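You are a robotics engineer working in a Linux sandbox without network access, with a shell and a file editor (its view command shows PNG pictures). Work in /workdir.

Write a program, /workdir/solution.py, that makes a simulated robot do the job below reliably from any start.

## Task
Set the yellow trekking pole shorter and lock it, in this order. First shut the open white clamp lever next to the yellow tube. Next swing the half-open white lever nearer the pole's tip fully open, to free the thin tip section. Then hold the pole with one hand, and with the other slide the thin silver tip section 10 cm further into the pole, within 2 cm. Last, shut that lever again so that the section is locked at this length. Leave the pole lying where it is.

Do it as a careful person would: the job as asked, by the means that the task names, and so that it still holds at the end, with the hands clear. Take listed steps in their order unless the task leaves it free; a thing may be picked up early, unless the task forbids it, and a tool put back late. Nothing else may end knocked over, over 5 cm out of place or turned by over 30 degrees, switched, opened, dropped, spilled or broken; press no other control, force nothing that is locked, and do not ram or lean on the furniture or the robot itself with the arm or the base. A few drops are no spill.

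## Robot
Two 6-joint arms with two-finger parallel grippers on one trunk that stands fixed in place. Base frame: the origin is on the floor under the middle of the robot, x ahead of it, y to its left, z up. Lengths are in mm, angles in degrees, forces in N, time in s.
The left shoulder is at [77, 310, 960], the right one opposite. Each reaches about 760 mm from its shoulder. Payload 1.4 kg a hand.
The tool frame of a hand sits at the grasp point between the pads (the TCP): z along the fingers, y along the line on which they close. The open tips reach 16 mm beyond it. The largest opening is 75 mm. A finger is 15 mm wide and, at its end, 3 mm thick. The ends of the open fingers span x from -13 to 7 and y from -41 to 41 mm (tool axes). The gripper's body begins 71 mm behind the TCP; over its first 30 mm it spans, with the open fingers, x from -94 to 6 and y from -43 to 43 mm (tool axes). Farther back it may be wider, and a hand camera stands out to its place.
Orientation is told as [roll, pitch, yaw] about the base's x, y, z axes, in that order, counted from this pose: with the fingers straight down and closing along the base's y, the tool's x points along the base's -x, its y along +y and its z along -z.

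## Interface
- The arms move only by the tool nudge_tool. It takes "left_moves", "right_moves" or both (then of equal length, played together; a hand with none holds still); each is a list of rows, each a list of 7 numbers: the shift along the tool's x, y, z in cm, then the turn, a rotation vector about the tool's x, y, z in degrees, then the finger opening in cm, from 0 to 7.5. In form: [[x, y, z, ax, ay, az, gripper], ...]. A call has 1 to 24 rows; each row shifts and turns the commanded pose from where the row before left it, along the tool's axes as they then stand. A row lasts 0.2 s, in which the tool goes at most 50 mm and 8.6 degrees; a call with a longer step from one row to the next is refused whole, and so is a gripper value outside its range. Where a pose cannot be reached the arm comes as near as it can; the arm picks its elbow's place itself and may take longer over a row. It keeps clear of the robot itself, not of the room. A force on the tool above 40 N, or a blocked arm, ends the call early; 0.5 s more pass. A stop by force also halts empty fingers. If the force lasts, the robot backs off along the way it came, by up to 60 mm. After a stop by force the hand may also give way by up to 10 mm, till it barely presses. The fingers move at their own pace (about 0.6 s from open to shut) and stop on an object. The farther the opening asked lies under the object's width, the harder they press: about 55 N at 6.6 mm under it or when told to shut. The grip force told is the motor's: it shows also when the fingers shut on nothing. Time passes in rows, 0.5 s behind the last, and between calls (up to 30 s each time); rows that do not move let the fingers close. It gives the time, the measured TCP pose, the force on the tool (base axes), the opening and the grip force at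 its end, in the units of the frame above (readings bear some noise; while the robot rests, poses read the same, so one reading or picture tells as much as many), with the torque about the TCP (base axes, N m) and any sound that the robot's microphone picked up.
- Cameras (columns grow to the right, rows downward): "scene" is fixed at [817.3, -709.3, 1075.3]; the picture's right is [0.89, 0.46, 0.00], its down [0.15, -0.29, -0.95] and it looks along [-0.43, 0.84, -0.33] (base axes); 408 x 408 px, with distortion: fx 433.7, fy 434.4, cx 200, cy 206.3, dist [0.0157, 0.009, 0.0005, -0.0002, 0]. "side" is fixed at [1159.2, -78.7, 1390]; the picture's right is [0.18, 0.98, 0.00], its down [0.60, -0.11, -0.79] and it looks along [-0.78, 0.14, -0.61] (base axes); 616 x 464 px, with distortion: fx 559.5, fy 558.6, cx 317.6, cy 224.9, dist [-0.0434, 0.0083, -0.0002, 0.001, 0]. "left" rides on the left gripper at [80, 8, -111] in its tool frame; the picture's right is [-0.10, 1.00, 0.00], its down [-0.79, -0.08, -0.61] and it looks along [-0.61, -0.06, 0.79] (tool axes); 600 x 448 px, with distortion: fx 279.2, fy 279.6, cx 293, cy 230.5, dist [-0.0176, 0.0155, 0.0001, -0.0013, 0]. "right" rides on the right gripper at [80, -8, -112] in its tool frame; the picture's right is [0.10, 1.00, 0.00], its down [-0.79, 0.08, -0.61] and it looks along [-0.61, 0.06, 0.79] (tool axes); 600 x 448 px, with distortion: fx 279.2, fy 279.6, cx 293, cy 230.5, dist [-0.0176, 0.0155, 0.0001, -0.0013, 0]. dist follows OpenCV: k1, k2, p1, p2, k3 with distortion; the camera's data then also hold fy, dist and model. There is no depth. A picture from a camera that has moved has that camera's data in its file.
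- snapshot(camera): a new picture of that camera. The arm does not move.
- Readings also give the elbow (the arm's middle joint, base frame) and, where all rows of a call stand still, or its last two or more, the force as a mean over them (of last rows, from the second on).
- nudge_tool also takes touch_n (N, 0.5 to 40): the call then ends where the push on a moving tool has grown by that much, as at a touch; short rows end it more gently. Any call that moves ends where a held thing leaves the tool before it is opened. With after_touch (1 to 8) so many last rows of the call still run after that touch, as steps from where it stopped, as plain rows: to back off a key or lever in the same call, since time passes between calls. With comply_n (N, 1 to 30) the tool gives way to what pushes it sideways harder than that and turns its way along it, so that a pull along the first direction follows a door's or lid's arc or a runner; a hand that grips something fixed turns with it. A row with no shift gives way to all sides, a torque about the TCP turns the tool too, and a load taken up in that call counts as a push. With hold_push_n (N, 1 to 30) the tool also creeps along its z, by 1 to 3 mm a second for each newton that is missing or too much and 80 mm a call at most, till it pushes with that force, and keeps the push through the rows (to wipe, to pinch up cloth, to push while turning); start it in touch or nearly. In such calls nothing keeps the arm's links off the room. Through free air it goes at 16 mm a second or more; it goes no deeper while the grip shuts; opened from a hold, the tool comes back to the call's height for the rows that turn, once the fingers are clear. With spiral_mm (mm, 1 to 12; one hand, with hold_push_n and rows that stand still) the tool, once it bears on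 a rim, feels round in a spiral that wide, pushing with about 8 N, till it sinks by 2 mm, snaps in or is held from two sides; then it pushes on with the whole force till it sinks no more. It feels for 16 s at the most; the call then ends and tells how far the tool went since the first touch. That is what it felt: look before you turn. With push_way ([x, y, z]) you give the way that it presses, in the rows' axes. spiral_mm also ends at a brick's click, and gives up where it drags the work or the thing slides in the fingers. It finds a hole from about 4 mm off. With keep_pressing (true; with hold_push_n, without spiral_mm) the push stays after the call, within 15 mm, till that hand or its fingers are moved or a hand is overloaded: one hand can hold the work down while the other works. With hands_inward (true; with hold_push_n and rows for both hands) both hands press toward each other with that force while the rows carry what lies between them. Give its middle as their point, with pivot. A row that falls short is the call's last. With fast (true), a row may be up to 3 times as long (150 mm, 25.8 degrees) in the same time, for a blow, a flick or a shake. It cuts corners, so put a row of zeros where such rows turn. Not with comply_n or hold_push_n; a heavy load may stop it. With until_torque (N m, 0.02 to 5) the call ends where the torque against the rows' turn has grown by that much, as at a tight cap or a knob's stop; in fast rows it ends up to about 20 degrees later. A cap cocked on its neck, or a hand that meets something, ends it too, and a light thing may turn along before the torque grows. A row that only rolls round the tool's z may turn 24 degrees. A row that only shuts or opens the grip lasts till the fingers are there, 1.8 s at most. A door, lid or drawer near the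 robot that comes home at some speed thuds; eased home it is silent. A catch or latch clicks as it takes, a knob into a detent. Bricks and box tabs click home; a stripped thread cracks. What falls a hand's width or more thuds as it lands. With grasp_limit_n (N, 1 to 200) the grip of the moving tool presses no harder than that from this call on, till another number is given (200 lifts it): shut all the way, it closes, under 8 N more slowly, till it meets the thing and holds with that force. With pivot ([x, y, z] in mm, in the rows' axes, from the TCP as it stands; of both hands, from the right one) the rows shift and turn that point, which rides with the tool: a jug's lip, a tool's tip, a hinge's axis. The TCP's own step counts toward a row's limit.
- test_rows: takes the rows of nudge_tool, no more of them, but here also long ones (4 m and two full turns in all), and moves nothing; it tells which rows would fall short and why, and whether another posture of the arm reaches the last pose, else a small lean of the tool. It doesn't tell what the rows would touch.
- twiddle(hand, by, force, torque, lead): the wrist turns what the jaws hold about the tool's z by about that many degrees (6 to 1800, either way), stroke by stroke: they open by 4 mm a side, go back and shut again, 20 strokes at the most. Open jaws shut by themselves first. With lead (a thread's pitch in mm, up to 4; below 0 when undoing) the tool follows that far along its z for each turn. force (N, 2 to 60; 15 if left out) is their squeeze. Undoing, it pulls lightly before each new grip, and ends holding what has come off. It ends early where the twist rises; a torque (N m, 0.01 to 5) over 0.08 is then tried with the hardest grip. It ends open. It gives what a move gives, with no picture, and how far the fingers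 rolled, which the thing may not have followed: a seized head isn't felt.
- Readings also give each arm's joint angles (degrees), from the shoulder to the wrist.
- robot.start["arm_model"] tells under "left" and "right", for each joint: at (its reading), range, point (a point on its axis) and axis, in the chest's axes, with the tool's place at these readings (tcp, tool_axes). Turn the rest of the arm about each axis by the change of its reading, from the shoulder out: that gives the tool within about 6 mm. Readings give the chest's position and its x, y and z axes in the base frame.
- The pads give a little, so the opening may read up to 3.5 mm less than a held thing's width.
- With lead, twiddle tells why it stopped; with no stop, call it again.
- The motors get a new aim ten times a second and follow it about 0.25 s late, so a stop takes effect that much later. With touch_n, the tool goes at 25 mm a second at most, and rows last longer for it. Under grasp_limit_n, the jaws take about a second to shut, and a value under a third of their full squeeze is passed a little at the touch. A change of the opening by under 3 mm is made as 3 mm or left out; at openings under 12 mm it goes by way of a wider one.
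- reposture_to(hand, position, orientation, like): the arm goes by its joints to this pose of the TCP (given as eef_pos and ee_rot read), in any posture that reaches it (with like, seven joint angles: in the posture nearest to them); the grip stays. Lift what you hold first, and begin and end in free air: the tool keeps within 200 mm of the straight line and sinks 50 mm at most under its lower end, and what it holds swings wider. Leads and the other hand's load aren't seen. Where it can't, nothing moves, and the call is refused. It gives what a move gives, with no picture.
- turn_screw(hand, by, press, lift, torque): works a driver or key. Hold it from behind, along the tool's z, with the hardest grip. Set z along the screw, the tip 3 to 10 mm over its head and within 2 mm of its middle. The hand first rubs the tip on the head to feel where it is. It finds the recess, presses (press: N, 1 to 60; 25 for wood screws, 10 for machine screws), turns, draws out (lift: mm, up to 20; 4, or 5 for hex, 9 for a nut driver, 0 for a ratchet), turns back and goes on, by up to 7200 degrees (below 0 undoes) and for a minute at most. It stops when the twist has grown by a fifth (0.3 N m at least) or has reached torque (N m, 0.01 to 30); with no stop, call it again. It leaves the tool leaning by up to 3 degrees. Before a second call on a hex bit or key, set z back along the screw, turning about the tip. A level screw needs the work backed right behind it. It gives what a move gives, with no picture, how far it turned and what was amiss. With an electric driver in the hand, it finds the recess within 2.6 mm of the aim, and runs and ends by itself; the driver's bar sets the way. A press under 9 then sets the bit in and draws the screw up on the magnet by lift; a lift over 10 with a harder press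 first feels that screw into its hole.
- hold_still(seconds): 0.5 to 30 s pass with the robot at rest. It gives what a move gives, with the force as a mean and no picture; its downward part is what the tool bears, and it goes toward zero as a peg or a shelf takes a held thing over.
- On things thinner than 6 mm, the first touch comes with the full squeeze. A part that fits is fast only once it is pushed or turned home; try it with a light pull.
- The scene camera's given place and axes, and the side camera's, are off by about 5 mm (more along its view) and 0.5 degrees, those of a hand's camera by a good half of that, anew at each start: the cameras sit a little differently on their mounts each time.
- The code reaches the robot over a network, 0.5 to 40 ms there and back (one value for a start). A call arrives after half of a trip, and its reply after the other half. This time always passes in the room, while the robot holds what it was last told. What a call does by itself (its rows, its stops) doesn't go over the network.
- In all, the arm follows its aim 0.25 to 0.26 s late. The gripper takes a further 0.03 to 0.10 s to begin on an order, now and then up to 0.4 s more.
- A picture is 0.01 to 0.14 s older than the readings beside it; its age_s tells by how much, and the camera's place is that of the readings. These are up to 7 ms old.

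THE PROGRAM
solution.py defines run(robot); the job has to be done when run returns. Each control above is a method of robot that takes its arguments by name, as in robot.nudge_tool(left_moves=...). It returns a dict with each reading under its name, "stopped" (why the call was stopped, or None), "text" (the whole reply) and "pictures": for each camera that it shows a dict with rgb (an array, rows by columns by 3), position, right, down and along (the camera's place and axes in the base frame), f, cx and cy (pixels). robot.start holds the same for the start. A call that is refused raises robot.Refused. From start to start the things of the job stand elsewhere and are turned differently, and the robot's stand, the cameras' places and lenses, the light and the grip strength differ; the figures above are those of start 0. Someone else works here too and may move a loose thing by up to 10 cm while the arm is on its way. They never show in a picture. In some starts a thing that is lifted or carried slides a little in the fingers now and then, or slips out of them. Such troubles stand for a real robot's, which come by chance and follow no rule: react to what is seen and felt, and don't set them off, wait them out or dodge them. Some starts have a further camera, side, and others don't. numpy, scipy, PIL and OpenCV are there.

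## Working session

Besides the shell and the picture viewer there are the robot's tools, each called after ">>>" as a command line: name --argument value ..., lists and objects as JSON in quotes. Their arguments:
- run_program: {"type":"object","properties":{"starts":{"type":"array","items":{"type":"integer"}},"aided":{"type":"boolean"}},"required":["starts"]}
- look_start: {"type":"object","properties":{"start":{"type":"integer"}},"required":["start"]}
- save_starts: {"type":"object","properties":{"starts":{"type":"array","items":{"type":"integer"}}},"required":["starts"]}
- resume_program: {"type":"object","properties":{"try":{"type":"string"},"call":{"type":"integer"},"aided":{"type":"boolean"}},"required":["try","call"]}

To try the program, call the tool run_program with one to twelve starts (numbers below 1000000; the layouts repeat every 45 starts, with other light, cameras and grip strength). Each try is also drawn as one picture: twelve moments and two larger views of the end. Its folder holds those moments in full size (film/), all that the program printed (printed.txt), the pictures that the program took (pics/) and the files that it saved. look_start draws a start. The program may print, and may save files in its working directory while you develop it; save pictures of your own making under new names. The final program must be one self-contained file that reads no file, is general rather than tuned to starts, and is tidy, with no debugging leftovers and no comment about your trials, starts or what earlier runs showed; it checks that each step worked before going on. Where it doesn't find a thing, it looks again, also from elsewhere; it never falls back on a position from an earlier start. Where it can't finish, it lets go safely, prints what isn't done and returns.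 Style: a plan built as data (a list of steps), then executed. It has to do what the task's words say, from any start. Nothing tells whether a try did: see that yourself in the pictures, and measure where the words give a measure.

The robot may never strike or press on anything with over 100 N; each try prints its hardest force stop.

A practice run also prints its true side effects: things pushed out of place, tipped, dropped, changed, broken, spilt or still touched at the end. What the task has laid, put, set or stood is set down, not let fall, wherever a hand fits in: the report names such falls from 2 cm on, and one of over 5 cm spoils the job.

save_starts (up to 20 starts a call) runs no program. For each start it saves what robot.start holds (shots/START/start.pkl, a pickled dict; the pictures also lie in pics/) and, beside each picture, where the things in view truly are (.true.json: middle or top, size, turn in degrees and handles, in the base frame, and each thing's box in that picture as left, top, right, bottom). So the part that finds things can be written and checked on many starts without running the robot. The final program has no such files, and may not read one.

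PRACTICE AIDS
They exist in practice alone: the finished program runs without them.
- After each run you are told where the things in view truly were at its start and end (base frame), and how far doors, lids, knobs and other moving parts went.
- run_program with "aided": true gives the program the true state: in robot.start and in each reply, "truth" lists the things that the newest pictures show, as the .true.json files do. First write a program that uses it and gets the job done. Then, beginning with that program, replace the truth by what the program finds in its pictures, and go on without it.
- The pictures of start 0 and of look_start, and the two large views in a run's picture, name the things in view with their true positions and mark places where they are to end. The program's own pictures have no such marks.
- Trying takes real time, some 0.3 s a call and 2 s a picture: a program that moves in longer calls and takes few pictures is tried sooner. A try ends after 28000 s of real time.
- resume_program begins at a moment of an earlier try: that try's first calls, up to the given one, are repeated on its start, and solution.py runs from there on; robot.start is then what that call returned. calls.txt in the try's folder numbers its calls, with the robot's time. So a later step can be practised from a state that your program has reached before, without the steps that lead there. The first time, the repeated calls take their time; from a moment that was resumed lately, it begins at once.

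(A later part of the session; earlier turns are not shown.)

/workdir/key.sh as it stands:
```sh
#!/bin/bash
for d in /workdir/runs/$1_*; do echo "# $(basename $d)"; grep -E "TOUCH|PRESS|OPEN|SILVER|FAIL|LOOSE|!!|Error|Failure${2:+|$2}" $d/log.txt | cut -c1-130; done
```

```bash
cd /workdir && cat runs/013_start1/log.txt | cut -c1-170; cat rp.py
```

```text
== hold the pole 0
6 r LOOK m=39 sh=0.93 ch -2.7 -40.7 7.5 -3.9 2.1 sd 14.8 19.2 18.6 3.3 3.3 skew 1.6 1.8 3.6 [110 60 200 100] 
  7 r to -220.0 0.0 0.0 push 0 0 0 | at -218.4 3.3 0.1 | F 0.1 -4.5 0.5 | o 8.6 1.1 135.9 | dq -0.2 0.7 0.3 -0.6 -0.3 0.4
8 r LOOK m=39 sh=0.92 ch -2.3 3.3 4.3 -0.2 0.6 sd 6.7 8.1 12.4 1.5 2.7 skew 2.1 2.3 3.7 [110 60 200 100] 
  9 r fingers 42.0 -> 42.0
  10 r to -220.0 0.0 0.0 push 0 0 0 | at -219.2 -1.8 3.1 | F -0.0 7.8 3.0 | o 8.1 1.3 136.1 | dq -0.2 1.2 -0.7 0.2 -0.3 0.1
  11 r to -220.0 0.0 0.0 push 0 0 0 | at -219.8 1.0 -0.7 | F -0.1 3.1 1.7 | o 8.0 1.3 136.1 | dq -0.2 1.0 -0.4 0.2 -0.2 -0.3
12 r LOOK m=35 sh=0.77 ch 0.6 4.6 2.6 0.1 0.2 sd 5.4 6.0 10.8 1.3 2.6 skew 3.6 2.5 3.5 [110 60 200 100] 
  13 r to -220.0 0.0 0.0 push 0 0 0 | at -219.7 0.7 -4.8 | F 0.5 -10.0 -2.7 | o 7.9 1.1 136.1 | dq -0.2 -0.8 0.3 -0.2 -0.1 -0.0
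  14 r to -220.0 0.0 0.0 push 0 0 0 | at -221.3 2.4 -2.5 | F 1.3 -7.4 -1.7 | o 7.8 1.1 136.1 | dq -0.1 -0.8 -0.2 0.4 -0.0 0.4
  15 r to -220.0 0.0 0.0 push 0 0 0 | at -218.9 1.6 0.5 | F -1.1 6.6 0.0 | o 7.8 1.1 136.1 | dq -0.1 -0.5 -0.9 0.1 0.1 0.2
  16 r to -220.0 0.0 0.0 push 0 0 0 | at -219.9 -4.0 15.7 | F 0.1 14.6 6.6 | o 7.7 1.1 136.2 | dq -0.1 2.3 -0.9 -1.0 0.2 -0.1
   TOUCH 9.7 0.0 -0.3 -1.0 -1.5 -2.3 1.7 0.7
  17 r to -220.0 0.0 0.0 push 0 0 0 | at -219.7 -4.3 3.6 | F 0.2 -7.3 -1.1 | o 7.6 1.1 136.2 | dq -0.1 -0.6 0.2 0.5 0.3 -0.1
  18 r to -220.0 0.0 0.0 push 0 0 0 | at -219.3 -3.1 2.7 | F -0.9 4.8 1.1 | o 7.6 1.1 136.2 | dq -0.1 -0.4 0.1 1.2 0.3 -0.1
  19 r to -220.0 0.0 0.0 push 0 0 0 | at -220.6 -1.9 2.2 | F 0.0 3.3 -0.7 | o 7.6 1.0 136.2 | dq -0.0 0.6 -0.2 1.7 0.4 -0.2
  20 r to -220.0 0.0 0.0 push 0 0 0 | at -220.1 2.2 0.7 | F -0.3 8.5 2.3 | o 7.6 1.0 136.2 | dq -0.1 1.2 -0.5 1.0 0.2 -0.2
  21 r fingers 0 -> 18.4
  !! 23 stopped in row 6 (right hand): the arm was blocked; the commanded pose is now the measured one clock: 40.5 left_eef_pos: [647.1, -11.1, 866.0] left_ee_rot: [49.0,
  23 r to -219.8 5.4 11.5 push 0 0 -18.0 | at -220.0 3.9 11.4 | F -1.2 5.2 2.6 | o 7.9 0.6 136.7 | dq 0.0 0.0 0.0 0.0 0.0 0.0
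== shut the upper lever 23
  24 l to 0.0 -10.0 105.0 push 0 0 0 | at 0.2 -10.9 108.1 | F -0.5 -0.3 2.7 | o -220.0 4.0 11.5 | dq 0.1 0.9 0.3 -0.3 -0.1 -0.1
25 l LOOK m=38 sh=0.75 ch -6.2 -9.8 8.0 -3.0 -0.5 sd 15.5 15.8 14.6 3.3 3.3 skew 0.7 -0.6 2.5 [110 60 200 100] 
   LEVER 0 100.00 0.00 0.10 [110 60 200 100]
  26 l to 13.1 22.3 91.4 push 0 0 0 | at 12.7 24.7 83.2 | F -4.3 -8.5 -3.5 | o -220.0 4.0 11.5 | dq -0.2 -1.0 -0.1 0.2 -0.2 -0.2
  27 l to 13.1 22.3 91.4 push 0 0 0 | at 14.3 23.2 89.1 | F -4.3 -6.3 -3.1 | o -220.0 4.0 11.5 | dq -0.1 -1.1 -0.4 0.2 -0.1 -0.2
28 l LOOK m=39 sh=0.68 ch 0.4 -1.2 -0.2 0.7 -0.6 sd 3.3 2.7 3.8 0.8 2.0 skew 0.6 -1.1 1.9 [110 60 200 100] 
   LEVER 0 105.00 -0.69 0.12 [110 60 200 100]
  29 l fingers 6.0 -> 6.0
  30 l to 0.0 -53.0 60.0 push 0 0 0 | at -1.2 -54.5 67.0 | F 6.3 15.0 0.9 | o -220.1 4.0 11.5 | dq -0.2 0.7 -0.7 0.5 -0.2 0.0
  31 l to 0.0 -53.0 60.0 push 0 0 0 | at 0.2 -51.0 53.5 | F -4.6 -7.3 -1.2 | o -220.1 4.0 11.5 | dq -0.3 0.0 -0.2 -0.1 -0.2 0.4
  32 l to 0.0 -53.0 60.0 push 0 0 0 | at -0.7 -52.5 57.8 | F -5.3 -12.1 -3.7 | o -220.1 4.0 11.5 | dq -0.3 -1.6 0.9 -0.9 -0.2 -0.0
  33 l to 0.0 -53.0 31.0 push 0 0 0 | at -1.1 -56.4 43.9 | F 6.3 15.0 3.7 | o -220.1 4.0 11.5 | dq -0.3 1.2 -0.8 0.6 -0.2 -0.4
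  34 l to 0.0 -53.0 31.0 push 0 0 0 | at -0.9 -54.3 34.0 | F -0.1 0.6 0.9 | o -220.1 4.0 11.5 | dq -0.3 1.3 -1.0 1.3 -0.1 -0.2
  35 l to 0.0 -53.0 31.0 push 0 0 0 | at -0.6 -53.5 32.0 | F 3.9 10.3 3.2 | o -220.1 4.0 11.5 | dq -0.3 1.1 -0.1 1.1 -0.0 0.2
  36 l to 0.0 0.0 31.0 push 0 1 0 | at -2.9 -3.9 33.4 | F -1.3 -2.6 -0.1 | o -220.1 4.0 11.4 | dq 0.3 -0.5 1.1 1.9 0.4 0.5
  37 l to 0.0 3.0 18.0 push 0 0 -6 | at -2.0 -0.9 23.8 | F 0.8 5.3 8.4 | o -220.1 3.9 11.4 | dq -0.0 3.9 2.3 8.4 0.6 1.3
  !! 38 stopped in row 16 (left hand): the arm was blocked; the commanded pose is now the measured one clock: 64.2 left_eef_pos: [648.8, -19.2, 772.8] left_ee_rot: [53.7,
  38 l to 1.4 5.7 18.0 push 0 0 -12 | at -2.7 -2.4 25.9 | F 3.9 8.1 3.6 | o -219.8 3.6 12.6 | dq 0.0 0.0 0.0 0.0 0.0 0.0
  !! 39 stopped in row 24 (left hand): the arm was blocked; the commanded pose is now the measured one clock: 70.0 left_eef_pos: [652.6, -21.6, 779.6] left_ee_rot: [55.8,
  39 l to 3.3 9.5 18.0 push 0 0 -18 | at -5.1 -6.6 33.1 | F 1.0 1.3 2.3 | o -219.5 3.9 12.7 | dq 0.0 0.0 0.0 0.0 0.0 0.0
   PRESS -5.1 -6.6 33.1 0.8 -0.5 -0.2 2.5 1.9 -4.8
  40 l to -5.1 -6.6 58.1 push 0 0 0 | at 0.1 1.2 37.0 | F 3.0 7.3 0.5 | o -219.6 3.9 12.7 | dq 0.2 -2.3 1.0 -3.0 0.4 -0.2
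  41 l to 13.1 22.3 91.4 push 0 0 0 | at 15.5 28.6 73.7 | F -4.3 -8.2 -2.2 | o -219.5 3.9 12.7 | dq -0.2 -2.2 2.1 -4.2 -0.2 -0.8
  42 l to 13.1 22.3 91.4 push 0 0 0 | at 12.5 21.2 91.9 | F -2.7 -4.8 -1.1 | o -219.5 3.9 12.7 | dq -0.1 -2.4 2.5 -4.3 0.1 -0.7
  43 l fingers 75.0 -> 74.4
44 l LOOK m=46 sh=0.66 ch 2.2 2.1 2.9 -0.1 0.1 sd 5.1 4.6 4.9 1.0 1.6 skew 0.8 -1.1 1.8 [19 60 200 100] 
   LEVER 0 70.00 -0.56 0.00 [19 60 200 100]
  45 l to 0.0 -10.0 105.0 push 0 0 0 | at -0.7 -9.9 107.1 | F 2.6 8.1 -0.2 | o -219.6 3.9 12.7 | dq -0.2 -0.9 1.5 -3.2 0.3 -0.6
   stance x 0.8 -0.5 -0.2 z -0.5 -0.6 -0.6
== open the lower lever 45
  46 l to 147.0 -10.0 105.0 push 0 0 0 | at 148.3 -10.1 99.9 | F 0.7 1.9 -2.0 | o -219.5 3.9 12.6 | dq -0.4 -2.5 1.6 -3.1 -1.0 -0.3
47 l LOOK m=68 sh=0.83 ch 1.9 -1.2 -5.0 -0.6 0.2 sd 6.8 8.2 8.0 1.6 2.1 skew 1.4 -0.5 2.2 [19 60 -0 0] 
   LEVER 1 85.00 -0.84 0.00 [19 60 -0 0]
  48 l to 158.8 15.1 84.8 push 0 0 0 | at 159.9 15.2 87.1 | F -2.0 -10.9 -2.1 | o -219.6 3.9 12.7 | dq -0.3 -2.4 2.5 -4.6 -0.9 -0.1
49 l LOOK m=67 sh=0.75 ch 0.5 -0.9 -0.7 0.3 -0.5 sd 3.7 3.2 3.6 0.7 1.2 skew 0.9 -0.8 1.8 [19 60 -0 0] 
   LEVER 1 55.00 -1.40 0.27 [19 60 -0 0]
  50 l fingers 6.0 -> 5.0
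  51 l to 147.0 24.0 60.0 push 0 0 0 | at 146.8 22.1 68.1 | F 0.0 1.2 1.8 | o -219.6 3.9 12.7 | dq 0.2 -0.4 2.4 -4.6 -0.0 0.7
  52 l to 147.0 24.0 60.0 push 0 0 0 | at 147.2 25.1 56.5 | F 2.6 9.5 1.0 | o -219.6 3.9 12.6 | dq 0.2 -0.7 2.1 -4.3 -0.1 0.5
  53 l to 147.0 24.0 25.0 push 0 0 0 | at 148.1 26.0 28.0 | F -0.4 1.0 2.1 | o -219.6 3.9 12.7 | dq 0.2 0.2 1.3 -4.2 -0.4 0.3
  54 l to 147.0 24.0 25.0 push 0 0 0 | at 147.0 26.4 20.4 | F 0.5 6.0 0.8 | o -219.6 3.9 12.7 | dq 0.2 -0.1 0.4 -3.5 -0.5 0.4
  55 l to 147.0 24.0 25.0 push 0 0 0 | at 147.0 23.3 25.7 | F 0.5 4.8 -1.2 | o -219.6 3.9 12.7 | dq 0.1 -1.4 1.0 -4.0 -0.7 0.2
  56 l to 147.0 4.0 25.0 push 0 0 0 | at 147.4 3.6 24.8 | F 0.9 7.6 1.2 | o -219.6 3.9 12.7 | dq -0.2 -0.3 1.1 -4.0 -1.1 0.1
  57 l to 147.0 -10.0 30.0 push 0 0 0 | at 147.2 -7.1 26.2 | F 0.4 8.9 1.0 | o -219.6 3.9 12.6 | dq -0.3 -0.3 0.8 -4.4 -1.1 0.1
  58 l to 147.0 -28.0 32.0 push 0 0 0 | at 145.5 -24.8 27.8 | F 1.0 16.6 3.4 | o -220.3 2.9 12.7 | dq -0.2 -0.7 1.6 -5.0 -0.4 -0.2
   OPEN -1.5 -24.8 27.8 0.8 -0.5 -0.3 2.3 1.9 -4.2
  59 l to 147.0 -4.0 36.0 push 0 0 0 | at 145.1 -5.8 29.8 | F -0.7 -9.0 -2.0 | o -220.4 2.9 12.7 | dq 0.1 -2.8 2.7 -4.5 -0.2 0.4
  60 l to 147.0 0.0 60.0 push 0 0 0 | at 144.9 -3.4 56.9 | F -0.5 -9.0 -2.0 | o -220.4 2.9 12.7 | dq 0.1 -2.5 2.7 -3.8 -0.1 0.5
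  61 l to 158.8 15.1 84.8 push 0 0 0 | at 157.1 11.7 81.6 | F -0.3 -10.9 -2.5 | o -220.3 2.9 12.7 | dq -0.3 -2.5 2.7 -4.1 -0.9 -0.0
  62 l fingers 75.0 -> 74.6
63 l LOOK m=74 sh=0.78 ch 0.6 -7.6 1.0 -1.7 0.4 sd 5.3 5.1 5.2 0.9 1.2 skew 0.7 -0.6 2.4 [19 110 -0 0] 
   LEVER 1 100.00 2.09 0.13 [19 110 -0 0]
  64 l to 147.0 -10.0 105.0 push 0 0 0 | at 147.3 -14.5 107.9 | F 2.0 14.1 0.3 | o -220.4 2.9 12.7 | dq 0.2 -2.1 4.0 -4.4 -0.5 0.1
   stance x 0.8 -0.5 -0.3 z -0.5 -0.4 -0.8
== slide the tip section in 64
  65 l to 380.0 0.0 120.0 push 0 0 0 | at 383.7 -0.1 115.8 | F -2.5 13.0 -0.1 | o -220.7 2.9 12.7 | dq -0.0 -4.5 8.2 -7.1 -1.0 0.6
66 l LOOK m=38 sh=0.96 ch 3.8 -0.5 -16.3 -0.6 1.6 sd 13.8 22.1 21.6 2.5 2.6 skew 1.1 1.1 2.8 [-0 -0 0 100] 
   SILVER 207.0 10.6 [-0 -0 0 100]
  67 l to 340.0 0.0 85.0 push 0 0 0 | at 334.9 6.8 81.5 | F 1.5 -14.5 -1.9 | o -220.8 2.9 12.8 | dq 0.0 -3.4 3.4 -4.8 -0.5 0.6
  68 l to 340.0 0.0 85.0 push 0 0 0 | at 341.6 -2.0 94.0 | F -1.7 14.7 0.5 | o -220.4 3.0 12.7 | dq -0.2 -1.1 2.3 -3.6 -0.8 0.5
  69 l to 340.0 0.0 85.0 push 0 0 0 | at 340.6 -0.5 85.2 | F -1.7 8.8 0.3 | o -220.5 3.0 12.7 | dq -0.2 -1.2 2.4 -3.5 -1.3 0.4
70 l LOOK m=32 sh=0.97 ch -2.0 5.4 0.1 -0.1 -0.2 sd 10.8 8.7 10.6 1.1 2.0 skew 1.8 1.0 2.6 [-0 -0 -0 0] 
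  71 l to 340.0 0.0 0.0 push 0 0 0 | at 340.0 4.5 -2.0 | F 0.5 -8.9 -2.9 | o -220.5 2.9 12.7 | dq -0.3 -2.0 2.1 -4.2 -1.6 0.1
72 l LOOK m=31 sh=0.93 ch -0.3 -0.9 0.2 0.1 -0.1 sd 9.9 8.7 11.1 1.1 2.1 skew 1.8 1.0 2.6 [-0 -0 -0 100] 
  73 l fingers 38.0 -> 37.6
  74 l to 340.0 0.0 0.0 push 0 0 0 | at 341.6 -1.4 3.7 | F 1.1 -6.7 -0.7 | o -220.5 2.9 12.7 | dq 0.3 -0.3 1.1 -3.1 -1.0 0.7
  75 l to 340.0 0.0 0.0 push 0 0 0 | at 339.3 1.3 0.9 | F -0.9 9.7 2.6 | o -220.5 2.9 12.7 | dq 0.2 0.0 0.7 -3.2 -0.7 1.0
76 l LOOK m=16 sh=0.89 ch -1.6 2.6 -1.3 -0.1 0.0 sd 9.6 7.9 10.8 1.1 1.8 skew 3.0 1.0 2.7 [-0 -0 -0 0] 
  77 l to 340.0 0.0 0.0 push 0 0 0 | at 340.5 2.1 -4.2 | F 1.2 -8.2 -1.6 | o -220.5 2.9 12.7 | dq 0.3 -0.6 0.9 -3.5 -1.0 0.7
  78 l to 340.0 0.0 0.0 push 0 0 0 | at 338.9 2.5 -3.3 | F 0.9 -5.4 -2.5 | o -220.4 2.9 12.7 | dq 0.2 -1.4 -0.0 -3.0 -1.1 0.4
  79 l to 340.0 0.0 0.0 push 0 0 0 | at 338.9 -1.1 1.1 | F -1.0 7.9 0.4 | o -220.4 2.9 12.7 | dq 0.1 -1.5 0.3 -3.3 -0.9 0.5
  80 l to 340.0 0.0 0.0 push 0 0 0 | at 342.0 -1.5 4.9 | F -0.8 10.5 2.8 | o -220.5 2.9 12.7 | dq 0.4 0.4 -0.5 -2.3 -0.5 1.1
   TOUCH -0.3 -0.1 -0.5 -0.9 2.0 2.0 -4.5 0.8
  81 l to 340.0 0.0 0.0 push 0 0 0 | at 342.6 -0.8 -2.0 | F -0.4 2.3 -1.5 | o -220.4 2.9 12.7 | dq 0.3 -1.9 0.7 -2.9 -0.7 0.7
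  82 l to 340.0 0.0 0.0 push 0 0 0 | at 339.6 1.7 -1.1 | F -0.5 5.6 -1.2 | o -220.6 2.9 12.7 | dq 0.3 -1.9 0.5 -2.9 -0.7 0.7
  83 l fingers 0 -> 13.6
  84 l to 309.4 0.4 2.8 push 0 0 0 | at 324.9 1.7 2.9 | F 4.1 -10.7 -3.8 | o -227.2 2.5 12.3 | dq 1.6 -1.9 0.7 -3.5 -1.4 1.5
  85 l to 274.4 0.4 2.8 push 0 0 0 | at 289.4 2.4 2.3 | F 4.1 -5.5 -1.6 | o -227.5 2.5 12.2 | dq 1.4 -1.8 0.4 -3.6 -1.7 1.2
  86 l to 249.4 0.4 2.8 push 0 0 0 | at 264.4 3.7 1.3 | F 3.5 0.1 -0.6 | o -227.7 2.8 12.2 | dq 1.4 -0.4 -0.8 -3.0 -1.6 1.0
  87 l to 217.1 0.4 2.8 push 0 0 0 | at 252.4 4.2 2.9 | F 6.8 6.2 1.9 | o -227.5 2.5 12.8 | dq 2.7 -0.3 -0.5 -3.7 -3.9 1.8
  88 l to 197.1 0.4 2.8 push 0 0 0 | at 247.2 3.5 5.0 | F 10.1 10.3 3.6 | o -227.0 2.0 13.7 | dq 3.5 -0.3 -0.1 -4.7 -5.6 2.5
  89 l to 182.8 0.4 2.8 push 0 0 0 | at 245.3 3.8 5.6 | F 12.0 8.4 1.7 | o -227.4 1.8 13.7 | dq 4.4 -0.0 -0.8 -4.4 -6.7 3.1
  90 l to 245.3 3.8 5.6 push 0 0 0 | at 254.2 3.1 6.7 | F -0.3 -8.8 -3.3 | o -225.4 1.8 13.9 | dq 0.1 -2.3 1.5 -3.9 -3.8 -0.1
  91 l fingers 45 -> 44.6
  92 l to 253.5 -5.1 15.1 push 0 0 0 | at 249.3 -12.0 21.3 | F -2.0 -7.4 -2.2 | o -225.6 2.2 13.5 | dq -0.3 -2.4 2.8 -3.8 -1.0 -0.3
  93 l to 380.0 0.0 120.0 push 0 0 0 | at 381.7 -2.5 122.3 | F -2.6 13.0 -0.0 | o -225.5 2.3 13.4 | dq -0.3 -1.7 3.6 -4.3 -1.6 -0.0
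94 l LOOK m=12 sh=0.90 ch -1.6 4.4 3.8 0.2 -0.2 sd 11.1 12.7 15.2 1.4 2.1 skew 3.0 1.0 2.7 [-0 -0 -0 100] FAIL
Traceback (most recent call last):
  File "solution.py", line 1077, in run
    try: _run(Spy(robot))
         ~~~~^^^^^^^^^^^^
  File "solution.py", line 1027, in run
    action(job, *arguments)
    ~~~~~~^^^^^^^^^^^^^^^^^
  File "solution.py", line 1070, in g
    LAST['step'] = name; note('==', name, job.robot.n); r = fn(job, *a)
                                                            ~~^^^^^^^^^
  File "solution.py", line 1004, in slide_in
    self.gauge(lookout)
    ~~~~~~~~~~^^^^^^^^^
  File "solution.py", line 979, in gauge
    view, pole = worker.look(4)
    ^^^^^^^^^^
TypeError: cannot unpack non-iterable NoneType object
import sys,time,warnings
from dv import *
for f in ('a_base','b_pole','c_view','d_arm'): exec(open(f'/workdir/src/{f}.py').read())
FIELDS=set(Pole.__dataclass_fields__)
def mkpole(d): return Pole(**{k:v for k,v in d.items() if k in FIELDS})
def rundir(r): return glob.glob(f'/workdir/runs/{r}*')[0] if not os.path.isdir(r) else r
def looks(r):
    d=rundir(r); L=pickle.load(open(d+'/looks.pkl','rb'))
    calls=[int(x.split()[0]) for x in open(d+'/calls.txt') if 'snapshot' in x]
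    pics=[f for f in sorted(glob.glob(d+'/pics/*.png')) if not os.path.basename(f).startswith('000')]
    m=dict(zip(calls,pics))
    for l in L: l['dir']=d; l['file']=m[l['n']]
    return L
def load(l):
    c=loadpic(l['file']); v=View(c); v.eye=v.eye+l['axes']@l.get('offset',np.zeros(3))
    for body in [(FINGER + (0, l['gap'] / 2, 0)) * (1, side, 1) for side in (-1, 1)] + [PALM]: v.hide(l['tcp'] + body @ l['axes'].T, 4)
    return c,v
def draw(c,v,p,sc=2,mask=True):
    im=cv2.resize(c['rgb'][:,:,::-1],None,fx=sc,fy=sc,interpolation=cv2.INTER_CUBIC)
    if mask: cv2.drawContours(im,[(k*sc).astype(np.int32) for k in cv2.findContours(1-v.clear,cv2.RETR_LIST,cv2.CHAIN_APPROX_SIMPLE)[0]],-1,(255,0,0),1)
    e=p.edges(v.eye,5.0)
    for q in v.project(p.world(e.points)): cv2.circle(im,tuple(np.round(q*sc+(sc-1)/2).astype(int)),1,(0,0,255),-1)
    for t,a in zip(LEVER_PLACES,p.levers):
        for side in (-1,1):
            q=v.project(p.world(np.column_stack([t+side*BLADE[:,3],blade_points(a)])))
            cv2.polylines(im,[np.round(q*sc+(sc-1)/2).astype(np.int32)],False,(0,200,0),1)
    return im
def label(im,t): cv2.putText(im,t,(5,18),0,0.6,(0,255,0),2); return im
if __name__=='__main__':
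    ims=[]
    for a in sys.argv[1:]:
        r,ns=a.split(':')
        for l in looks(r):
            if str(l['n']) in ns.split(','):
                c,v=load(l); ims.append(label(draw(c,v,mkpole(l['fit']),1.5)[:510,100:800].copy(),f"{r} {l['n']}"))
    cv2.imwrite('/workdir/v/m1.png',mont(ims,min(3,len(ims))))
```

```bash
cd /workdir && sed -n '20,28p' runs/013_start1/calls.txt | cut -c1-400; grep -n "!!" runs/013_start*/log.txt | cut -c1-330; ./key.sh 013 LEVER | sed -n '/start4/,$p'; ls runs/013_start1 runs/013_start1/film
```

```text
20 31.6 s nudge_tool
21 33.0 s nudge_tool
22 38.3 s nudge_tool
23 40.5 s nudge_tool
24 41.3 s nudge_tool
25 41.3 s snapshot
26 43.7 s nudge_tool
27 44.5 s nudge_tool
28 44.5 s snapshot
runs/013_start1/log.txt:19:  !! 23 stopped in row 6 (right hand): the arm was blocked; the commanded pose is now the measured one clock: 40.5 left_eef_pos: [647.1, -11.1, 866.0] left_ee_rot: [49.0, -10.8, -124.1] left_force: [1.0, -0.9, 0.1] left_wrist_torque: [-0.02, -0.03, -0.01] left_finger_gap: 75.0 left_grip_force: 0.1 left
runs/013_start1/log.txt:38:  !! 38 stopped in row 16 (left hand): the arm was blocked; the commanded pose is now the measured one clock: 64.2 left_eef_pos: [648.8, -19.2, 772.8] left_ee_rot: [53.7, -10.7, -127.9] left_force: [-7.9, 4.4, 3.6] left_wrist_torque: [-0.03, -0.15, 0.02] left_finger_gap: 6.0 left_grip_force: 0.1 left_j
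runs/013_start1/log.txt:40:  !! 39 stopped in row 24 (left hand): the arm was blocked; the commanded pose is now the measured one clock: 70.0 left_eef_pos: [652.6, -21.6, 779.6] left_ee_rot: [55.8, -10.2, -128.4] left_force: [-1.2, 1.1, 2.3] left_wrist_torque: [-0.02, -0.12, 0.03] left_finger_gap: 6.0 left_grip_force: 0.0 left_j
runs/013_start3/log.txt:26:  !! 26 stopped in row 12 (left hand): the arm was blocked; the commanded pose is now the measured one clock: 51.9 left_eef_pos: [484.9, -141.7, 763.7] left_ee_rot: [-36.7, -18.4, 43.4] left_force: [-1.1, 1.0, 1.4] left_wrist_torque: [-0.08, -0.08, 0.06] left_finger_gap: 6.0 left_grip_force: 0.1 left_j
runs/013_start3/log.txt:28:  !! 27 stopped in row 24 (left hand): the arm was blocked; the commanded pose is now the measured one clock: 57.7 left_eef_pos: [480.4, -142.2, 763.6] left_ee_rot: [-38.3, -18.5, 44.3] left_force: [-0.9, 0.0, 0.9] left_wrist_torque: [-0.08, -0.12, 0.09] left_finger_gap: 6.0 left_grip_force: 0.1 left_j
# 013_start4
   TOUCH 8.0 0.0 0.0 -1.0 1.5 -1.8 -0.7 0.7
   LEVER 0 60.00 0.00 0.19 [110 60 200 100]
   LEVER 0 70.00 0.38 0.16 [110 60 200 100]
   PRESS 1.8 6.2 14.3 -0.3 0.9 -0.3 0.9 0.4 -4.2
   LEVER 0 0.00 -1.80 0.38 [-0 60 200 100]
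   LEVER 1 60.00 1.21 0.41 [-0 60 200 100]
   LEVER 1 55.00 3.85 0.38 [-0 60 200 100]
   OPEN -0.8 -11.6 29.6 -1.0 0.3 0.0 0.9 0.1 -4.4
   LEVER 1 110.00 1.14 0.41 [-0 110 200 100]
   SILVER 198.0 8.7 [-0 110 200 100]
   TOUCH -4.5 0.0 0.0 -1.0 0.9 0.1 -4.4 0.8
   SILVER 104.0 7.5 [-0 110 104 100]
   LEVER 1 105.00 3.85 0.30 [-0 110 104 100]
   LEVER 1 80.00 1.28 0.34 [-0 110 104 100]
   PRESS 4.1 12.1 11.0 -0.3 1.0 -0.1 0.9 0.1 -4.4
   LEVER 1 0.00 0.79 0.54 [-0 -0 104 100]
runs/013_start1:
calls.txt
film
film.png
log.txt
looks.pkl
pics
printed.txt
solution.py

runs/013_start1/film:
00_0s.png
01_15s.png
02_26s.png
03_38s.png
04_50s.png
05_64s.png
06_70s.png
07_83s.png
08_95s.png
09_107s.png
10_118s.png
11_132s.png
```

```bash
cd /workdir && cat runs/013_start4/log.txt | cut -c1-170 | sed -n '1,62p'; python t7.py 0 45 2>&1 | tail -50 | cut -c1-200; cat t7.py
```

```text
== hold the pole 0
6 r LOOK m=56 sh=0.79 ch 1.8 14.8 -10.6 2.7 -0.2 sd 15.0 19.1 18.4 3.3 3.3 skew -0.3 -0.3 -2.4 [110 60 200 100] 
  7 r to -220.0 0.0 0.0 push 0 0 0 | at -219.7 -1.1 0.1 | F -0.7 2.2 2.1 | o 2.7 -7.5 142.2 | dq 0.2 0.6 0.1 0.0 -0.0 -0.3
8 r LOOK m=49 sh=0.82 ch 2.3 1.5 -4.7 0.2 -0.7 sd 5.5 6.8 13.7 1.0 2.7 skew -0.2 -0.9 -2.5 [110 60 200 100] 
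  9 r fingers 42.0 -> 42.0
  10 r to -220.0 0.0 0.0 push 0 0 0 | at -219.3 0.3 0.3 | F -0.8 0.1 2.4 | o 2.5 -7.6 142.2 | dq 0.2 0.7 0.1 -0.0 0.3 0.2
11 r LOOK m=43 sh=0.83 ch -0.4 0.1 -3.1 -0.0 -0.6 sd 3.1 4.5 12.3 0.8 2.5 skew -0.1 -1.3 -2.5 [110 60 200 100] 
  12 r to -220.0 0.0 0.0 push 0 0 0 | at -219.6 0.0 -0.6 | F -1.2 0.5 1.5 | o 2.3 -7.6 142.1 | dq 0.1 0.6 -0.1 0.1 0.3 0.5
  13 r to -220.0 0.0 0.0 push 0 0 0 | at -221.0 0.8 12.0 | F -0.5 3.9 9.0 | o 2.3 -7.6 142.1 | dq 0.1 2.7 -0.3 -1.8 0.2 0.5
   TOUCH 8.0 0.0 0.0 -1.0 1.5 -1.8 -0.7 0.7
  14 r to -220.0 0.0 0.0 push 0 0 0 | at -222.4 4.4 -3.0 | F 0.6 -1.3 -2.7 | o 2.1 -7.3 141.9 | dq 0.1 -1.1 -0.2 0.3 0.2 0.5
  15 r to -220.0 0.0 0.0 push 0 0 0 | at -218.5 -3.0 1.9 | F -1.3 1.2 -0.5 | o 2.1 -7.3 141.9 | dq 0.1 -0.7 -0.3 0.1 0.1 0.1
  16 r to -220.0 0.0 0.0 push 0 0 0 | at -220.7 0.3 1.4 | F -0.4 2.9 2.0 | o 2.0 -7.3 141.9 | dq 0.1 0.6 -0.2 0.2 -0.0 -0.2
  17 r fingers 0 -> 17.6
  18 r to -220.4 -0.5 14.6 push 0 0 -18.0 | at -219.3 0.8 12.7 | F -1.0 2.0 19.4 | o 1.9 -7.4 141.9 | dq 0.0 4.6 2.1 -1.9 -4.5 -0.1
== shut the upper lever 18
  19 l to 0.0 -10.0 105.0 push 0 0 0 | at -1.4 -10.4 107.2 | F -1.3 -1.2 2.3 | o -219.3 0.7 12.7 | dq 0.2 0.7 0.8 -0.8 0.3 0.3
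20 l LOOK m=67 sh=0.74 ch -4.2 5.6 -1.3 1.8 0.1 sd 15.7 15.9 14.3 3.3 3.3 skew -0.4 0.1 -1.5 [110 60 200 100] 
   LEVER 0 60.00 0.00 0.19 [110 60 200 100]
  21 l to 61.0 -7.3 70.8 push 0 0 0 | at 61.7 -5.9 65.2 | F -4.7 -6.7 -2.3 | o -219.3 0.7 12.7 | dq -0.2 -1.0 0.5 -0.2 -0.2 -0.3
22 l LOOK m=74 sh=0.77 ch 2.8 -2.7 1.8 0.0 -0.5 sd 3.5 4.3 4.3 0.9 1.2 skew -1.2 -0.7 -1.8 [110 60 200 100] 
   LEVER 0 70.00 0.38 0.16 [110 60 200 100]
  23 l fingers 6.0 -> 5.7
  24 l to 0.0 -53.0 60.0 push 0 0 0 | at 0.7 -52.0 63.6 | F 9.6 12.3 1.1 | o -219.5 0.7 12.7 | dq 0.2 0.7 -0.3 0.0 -0.1 0.1
  25 l to 0.0 -53.0 31.0 push 0 0 0 | at -1.1 -54.8 32.4 | F 0.1 -0.9 1.5 | o -219.4 0.7 12.7 | dq 0.2 0.8 0.3 -0.4 0.1 0.1
  26 l to 0.0 0.0 31.0 push 0 1 0 | at -1.3 -4.1 32.8 | F -3.2 -8.5 1.7 | o -219.4 0.7 12.7 | dq 0.5 -0.0 0.3 2.0 -0.5 0.2
  27 l to 0.0 3.0 18.0 push 0 0 -6 | at -0.3 2.6 21.5 | F 0.3 -0.1 8.4 | o -219.4 0.6 12.7 | dq 0.1 3.3 1.6 1.0 0.7 -0.4
  28 l to 0.2 3.3 18.0 push 0 0 -12 | at 1.0 4.5 16.0 | F -0.5 -0.6 13.7 | o -219.4 0.6 12.6 | dq 0.2 4.7 2.5 3.7 1.4 -0.9
  29 l to -0.5 2.3 18.0 push 0 0 -18 | at 1.8 6.2 14.3 | F -0.6 -0.9 19.3 | o -219.4 0.6 12.6 | dq 0.1 6.8 3.4 5.3 1.9 -1.0
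   PRESS 1.8 6.2 14.3 -0.3 0.9 -0.3 0.9 0.4 -4.2
  30 l to 1.8 6.2 39.3 push 0 0 0 | at 2.5 7.0 34.8 | F 1.6 1.6 -1.4 | o -219.4 0.7 12.7 | dq 0.1 -0.9 -0.3 0.0 -0.2 -0.1
  31 l to 61.0 -7.3 70.8 push 0 0 0 | at 60.7 -5.7 66.3 | F -2.3 -2.6 -0.1 | o -219.4 0.7 12.7 | dq -0.3 -0.9 0.2 0.4 -0.3 -0.5
  32 l fingers 75.0 -> 74.8
33 l LOOK m=55 sh=0.79 ch 0.1 0.3 0.3 -0.1 -0.2 sd 4.4 4.5 4.5 0.9 1.0 skew -1.2 -0.8 -1.8 [-0 60 200 100] 
   LEVER 0 0.00 -1.80 0.38 [-0 60 200 100]
  34 l to 0.0 -10.0 105.0 push 0 0 0 | at 2.9 -10.2 107.1 | F 6.3 7.7 -0.6 | o -219.4 0.7 12.7 | dq 0.3 0.9 -0.9 0.7 0.4 0.5
   stance x -0.3 0.9 -0.3 z -0.1 -0.3 -0.9
== open the lower lever 34
  35 l to 147.0 -10.0 105.0 push 0 0 0 | at 146.4 -8.9 104.0 | F 0.3 -0.4 -2.2 | o -219.5 0.7 12.7 | dq -0.2 -0.8 0.2 -0.1 -0.3 0.3
36 l LOOK m=42 sh=0.96 ch 4.1 -1.9 -4.8 -0.0 1.8 sd 12.0 15.0 13.2 3.3 3.4 skew -0.8 0.9 -1.8 [-0 60 200 100] 
   LEVER 1 60.00 1.21 0.41 [-0 60 200 100]
  37 l to 157.6 -13.1 70.0 push 0 0 0 | at 155.9 -15.6 72.6 | F -0.8 -2.0 2.0 | o -219.4 0.7 12.7 | dq -0.2 0.8 0.1 -0.2 0.5 -0.3
38 l LOOK m=26 sh=0.93 ch 0.8 0.2 -0.9 -0.2 0.3 sd 2.6 3.7 6.7 0.8 2.7 skew -1.1 1.1 -1.6 [-0 60 200 100] 
   LEVER 1 55.00 3.85 0.38 [-0 60 200 100]
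  39 l fingers 6.0 -> 5.6
  40 l to 147.0 24.0 60.0 push 0 0 0 | at 149.8 24.6 58.2 | F 1.6 2.9 -1.1 | o -219.5 0.7 12.7 | dq 0.3 -0.5 -0.2 -0.0 0.1 0.4
  41 l to 147.0 24.0 25.0 push 0 0 0 | at 146.0 23.7 27.1 | F 0.2 -2.5 2.0 | o -219.5 0.7 12.7 | dq 0.2 1.1 -0.3 -0.0 -0.4 0.5
  42 l to 147.0 4.0 25.0 push 0 0 0 | at 146.0 13.9 25.5 | F 1.3 9.1 3.8 | o -219.5 0.6 12.7 | dq -0.3 1.1 -0.9 -1.4 0.4 -0.2
  43 l to 147.0 -10.0 30.0 push 0 0 0 | at 145.9 -4.4 30.1 | F 1.3 5.5 0.9 | o -219.5 0.6 12.7 | dq -0.1 0.9 -0.5 -0.8 0.6 -0.2
  44 l to 147.0 -28.0 32.0 push 0 0 0 | at 146.2 -11.6 29.6 | F 3.0 10.0 1.3 | o -219.5 0.6 12.7 | dq -0.4 0.6 -0.8 -2.5 0.5 0.0
   OPEN -0.8 -11.6 29.6 -1.0 0.3 0.0 0.9 0.1 -4.4
  45 l to 147.0 -4.0 36.0 push 0 0 0 | at 145.8 -3.5 33.2 | F -1.1 -6.1 -1.6 | o -219.5 0.6 12.7 | dq 0.3 -0.9 0.4 -0.4 0.4 0.4
  46 l to 147.0 0.0 60.0 push 0 0 0 | at 145.9 2.1 56.8 | F 0.1 -3.3 -1.7 | o -219.5 0.6 12.7 | dq 0.3 -0.7 -0.2 0.4 0.4 0.5
  47 l to 157.6 -13.1 70.0 push 0 0 0 | at 155.3 -13.2 70.5 | F 2.1 9.6 1.5 | o -219.5 0.6 12.7 | dq -0.3 1.0 -0.5 0.4 0.1 -0.4
  48 l fingers 75.0 -> 74.6
49 l LOOK m=31 sh=0.93 ch 0.4 0.5 -1.7 0.0 0.3 sd 4.4 5.0 7.1 0.9 2.5 skew -1.1 1.3 -1.7 [-0 110 200 100] 
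   LEVER 1 110.00 1.14 0.41 [-0 110 200 100]
  50 l to 147.0 -10.0 105.0 push 0 0 0 | at 149.6 -10.0 101.0 | F 0.3 -0.5 -2.4 | o -219.5 0.6 12.7 | dq 0.4 -0.8 -0.5 0.5 0.5 0.2
   stance x -1.0 0.3 0.0 z 0.0 0.0 -1.0
== slide the tip section in 50
  51 l to 180.0 0.0 150.0 push 0 0 0 | at 178.8 -2.4 151.1 | F -1.3 -5.1 -0.5 | o -219.5 0.6 12.7 | dq -0.2 -1.3 1.1 -0.1 0.1 0.2
52 l LOOK m=48 sh=0.98 ch -1.0 -2.6 1.7 0.4 -0.0 sd 8.6 9.8 10.8 1.4 2.6 skew -0.8 1.2 -2.0 [-0 110 200 100] 
 0 r|-220 c0 a0 b0 x180|0 c2 a6 b-18 x47|147 c1 a12 b-6 x-105|325 c0 a0 b0 x180|147 c1 a12 b0 x-90 gap72 tr196 z98
 1 l|-220 c4 a-18 b0 x0|0 c12 a-42 b-30 x-32|147 c6 a-30 b-30 x-29|325 c6 a-24 b6 x-178|147 c5 a-36 b-18 x-23 gap68 tr173 z97
 2 l|-220 c0 a0 b0 x180|0 c3 a-36 b-6 x124|147 c3 a-18 b0 x-14|325 c4 a-18 b12 x4|147 c2 a-36 b0 x90 gap81 tr180 z98
 3 l|-220 c0 a0 b0 x0|0 c3 a-30 b-18 x120|147 c1 a-6 b0 x-60|325 c0 a0 b0 x0|147 c1 a-18 b-6 x90 gap68 tr151 z101
 4 l|-220 c0 a0 b0 x180|0 c1 a-18 b-6 x106|147 c1 a6 b0 x-30|340 c0 a0 b0 x180|147 c0 a-6 b-6 x90 gap82 tr158 z98
 5 l|-220 c0 a0 b0 x0|0 c1 a-6 b-18 x-62|147 c1 a0 b0 x-45|340 c0 a0 b0 x0|147 c0 a-6 b-6 x90 gap61 tr187 z99
 6 l|-220 c0 a0 b0 x180|0 c2 a-6 b-30 x-64|147 c1 a-6 b6 x-60|325 c0 a0 b0 x0|147 c0 a-12 b-6 x105 gap100 tr190 z101
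 7 l|-220 c0 a0 b0 x0|0 c2 a-30 b-6 x107|147 c1 a-6 b0 x-30|325 c0 a0 b0 x0|147 c1 a-18 b-6 x90 gap67 tr171 z98
 8 l|-220 c1 a0 b12 x180|0 c0 a-6 b0 x90|147 c1 a0 b0 x-135|325 c0 a0 b6 x180|147 c0 a-6 b0 x90 gap83 tr114 z103
 9 l|-190 c0 a0 b-6 x180|0 c1 a0 b-24 x-76|147 c0 a0 b6 x-75|340 c0 a0 b0 x0|147 c0 a-6 b0 x90 gap63 tr172 z95
10 r|-220 c0 a0 b0 x0|0 c0 a0 b0 x-90|147 c0 a6 b0 x-90|325 c0 a0 b0 x0|147 c0 a0 b0 x-90 gap54 tr148 z98
11 r|-220 c0 a0 b0 x180|0 c0 a6 b-6 x-105|147 c0 a6 b0 x-90|325 c0 a0 b0 x0|147 c0 a0 b0 x-90 gap80 tr129 z98
12 r|-220 c0 a0 b6 x0|0 c2 a18 b-12 x-120|147 c2 a18 b-6 x-90|325 c1 a6 b0 x0|147 c1 a18 b0 x-90 gap87 tr158 z96
13 l|-220 c0 a0 b0 x180|0 c1 a-24 b-6 x90|147 c2 a0 b0 x-15|325 c0 a0 b0 x0|147 c1 a-18 b0 x90 gap66 tr148 z98
14 r|-220 c0 a0 b0 x0|0 c0 a0 b0 x-90|147 c0 a6 b0 x-90|325 c0 a0 b0 x0|147 c0 a0 b0 x-90 gap54 tr138 z98
15 r|-190 c0 a0 b-6 x180|0 c1 a0 b-24 x76|147 c0 a6 b0 x-90|325 c0 a0 b0 x0|147 c0 a0 b0 x-90 gap59 tr178 z95
16 l|-190 c0 a0 b0 x0|0 c4 a-24 b-30 x128|147 c1 a0 b-12 x-75|340 c0 a0 b-6 x0|147 c1 a-6 b-12 x-61 gap84 tr79 z99
17 l|-245 c2 a-6 b18 x-178|0 c0 a6 b0 x105|147 c3 a6 b-24 x-177|340 c0 a0 b0 x180|147 c1 a6 b-6 x60 gap121 tr100 z105
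18 r|-190 c0 a6 b0 x180|0 c3 a18 b-30 x64|147 c2 a18 b-18 x-90|340 c0 a6 b-6 x1|147 c1 a12 b-18 x-104 gap73 tr167 z98
19 r|-220 c0 a0 b0 x180|0 c1 a0 b-6 x-120|147 c0 a6 b0 x-90|325 c0 a0 b0 x180|147 c0 a0 b0 x-90 gap72 tr105 z98
20 l|-220 c3 a-18 b0 x0|0 c2 a-30 b-12 x106|147 c1 a-6 b-6 x-30|325 c0 a0 b0 x180|147 c1 a-18 b-6 x106 gap74 tr155 z97
21 r|-220 c0 a0 b0 x180|0 c0 a0 b0 x-105|147 c0 a6 b0 x-90|325 c0 a0 b0 x180|147 c0 a0 b0 x-90 gap66 tr152 z98
22 l|-220 c0 a0 b0 x180|0 c0 a-12 b-6 x90|147 c1 a0 b0 x15|325 c0 a0 b0 x180|147 c0 a-12 b0 x90 gap60 tr128 z98
23 l|-220 c0 a0 b0 x180|0 c1 a-24 b-12 x90|147 c1 a0 b6 x-45|325 c0 a0 b0 x0|147 c0 a-12 b0 x90 gap84 tr189 z98
24 l|-220 c1 a-6 b6 x1|0 c11 a-42 b-24 x-27|147 c9 a-30 b-18 x-22|325 c10 a-30 b6 x3|147 c7 a-36 b-18 x-23 gap73 tr175 z95
25 l|-160 c9 a-24 b-18 x172|0 c3 a6 b-36 x102|147 c0 a6 b0 x-75|340 c0 a0 b0 x0|147 c0 a-6 b0 x90 gap43 tr157 z88
26 r|-220 c4 a-18 b6 x2|0 c20 a-6 b-24 x-134|147 c1 a0 b-18 x-46|325 c0 a0 b0 x0|147 c2 a-12 b-12 x-152 gap54 tr36 z95
27 l|-190 c0 a0 b0 x0|0 c9 a-42 b-48 x102|147 c2 a-12 b-18 x-62|340 c1 a-6 b-12 x-1|147 c2 a-6 b-24 x-63 gap92 tr46 z99
28 r|-220 c0 a0 b0 x0|0 c0 a0 b-12 x75|147 c0 a6 b0 x-90|340 c0 a0 b0 x0|147 c0 a0 b0 x-90 gap41 tr168 z98
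29 r|-190 c1 a6 b-6 x-179|0 c1 a6 b-24 x76|147 c0 a6 b-6 x-90|340 c0 a0 b0 x0|147 c0 a0 b-6 x-90 gap59 tr210 z95
30 r|-220 c0 a0 b0 x180|0 c1 a12 b-12 x-90|147 c0 a6 b-6 x-90|325 c0 a0 b0 x0|147 c0 a6 b0 x-90 gap85 tr183 z98
31 r|-190 c0 a0 b0 x0|0 c2 a12 b-24 x76|147 c0 a6 b-6 x-90|340 c0 a0 b0 x0|147 c0 a0 b0 x75 gap34 tr179 z98
32 l|-220 c0 a-6 b0 x0|0 c4 a-36 b-12 x149|147 c2 a-12 b-18 x-33|340 c0 a-6 b0 x180|147 c2 a-30 b-6 x107 gap70 tr186 z98
33 l|-220 c0 a0 b6 x180|0 c0 a-6 b0 x90|147 c1 a0 b6 x-135|325 c5 a-12 b30 x-173|147 c1 a-18 b6 x90 gap66 tr125 z100
34 l|-220 c0 a0 b0 x180|0 c1 a-6 b-18 x-62|147 c1 a6 b0 x-45|325 c0 a0 b0 x0|147 c0 a-6 b-6 x90 gap79 tr189 z98
35 l|-220 c0 a0 b0 x0|0 c2 a-24 b-12 x106|147 c1 a0 b-6 x-30|340 c0 a0 b0 x0|147 c1 a-18 b-6 x90 gap74 tr181 z98
36 l|-220 c0 a0 b6 x0|0 c3 a-36 b-12 x123|147 c2 a-12 b-6 x-31|325 c1 a-6 b6 x-179|147 c2 a-30 b-6 x90 gap57 tr178 z96
37 r|-190 c0 a0 b0 x180|0 c1 a0 b-18 x76|147 c0 a6 b0 x-90|325 c0 a0 b0 x0|147 c0 a0 b0 x-90 gap65 tr165 z98
38 r|-220 c0 a0 b0 x180|0 c1 a6 b-12 x61|147 c0 a6 b-6 x-90|325 c0 a0 b0 x0|147 c0 a0 b-6 x-90 gap74 tr200 z98
39 l|-190 c0 a0 b0 x0|0 c2 a-30 b-12 x121|147 c2 a-6 b-6 x-30|325 c0 a0 b0 x180|147 c1 a-24 b-6 x90 gap51 tr209 z99
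40 r|-190 c0 a0 b0 x180|0 c2 a12 b-24 x49|147 c2 a18 b-12 x-90|340 c0 a6 b0 x180|147 c1 a18 b-6 x-90 gap59 tr220 z98
41 r|-220 c0 a0 b0 x0|0 c0 a6 b-12 x-90|147 c0 a6 b0 x-90|325 c0 a0 b0 x0|147 c0 a0 b0 x-90 gap71 tr105 z98
42 l|-220 c1 a0 b18 x180|0 c0 a-6 b0 x90|147 c1 a0 b-6 x-135|325 c1 a-6 b18 x-178|147 c0 a-6 b0 x90 gap93 tr125 z105
43 r|-190 c1 a6 b0 x180|0 c1 a0 b-18 x61|147 c0 a6 b0 x-90|340 c0 a0 b0 x0|147 c0 a0 b0 x-90 gap57 tr179 z100
44 l|-220 c0 a0 b6 x180|0 c5 a-36 b-6 x176|147 c5 a-24 b-12 x-19|325 c6 a-24 b6 x2|147 c4 a-30 b-6 x-16 gap53 tr190 z100
import sys,time
from dv import *
for f in ('a_base','b_pole','c_view','d_arm','e_stance'): exec(open(f'src/{f}.py').read())
for s in range(int(sys.argv[1]),int(sys.argv[2])):
    d=start(s); o,a=truth(s); T=Pole(o,a,None); t0=time.time()
    A={h:Arm(d['arm_model'][h],np.array(d['chest position']),np.array(d['chest axes'])) for h in('left','right')}
    w,hd=('left','right') if a[1]>0 else ('right','left')
    hold,up=choose_hold(A[hd],A[w],T); out=f'{s:2d} {w[0]}'
    c=[hold,up]+[best_beside(rate_stances(A[w],T,x),hold.balls[-1])[0] for x in (OPENING,SLIDING,SHUTTING[1])]
    for v in c:
        R=v.axes; z=R[:,2]
        out+=f'|{v.t:.0f} c{v.cost:.0f} a{np.degrees(np.arctan2(z[1],-z[2])):.0f} b{np.degrees(np.arcsin(z[0])):.0f} x{np.degrees(np.arctan2(R[1,0],R[0,0])):.0f}'
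    q={h:A[h].inverse(np.array(d[h+'_eef_pos']),tool_axes(d[h+'_ee_rot'])) for h in A}
    g={hd:A[hd].inverse(T.world([hold.t,0,85]),T.frame@hold.axes),w:A[w].inverse(T.world([0,-10,120]),T.frame@up.axes)}
    B={h:A[h].balls(np.linspace(q[h],g[h],20)) for h in A}
    out+=f' gap{gap_between(B["left"],B["right"]).min():.0f} tr{min(A[h].trunk_gap(B[h]).min() for h in A):.0f} z{min((B[h][:,:13,2]-B[h][:,:13,3]).min() for h in A)-o[2]:.0f}'
    print(out)
```

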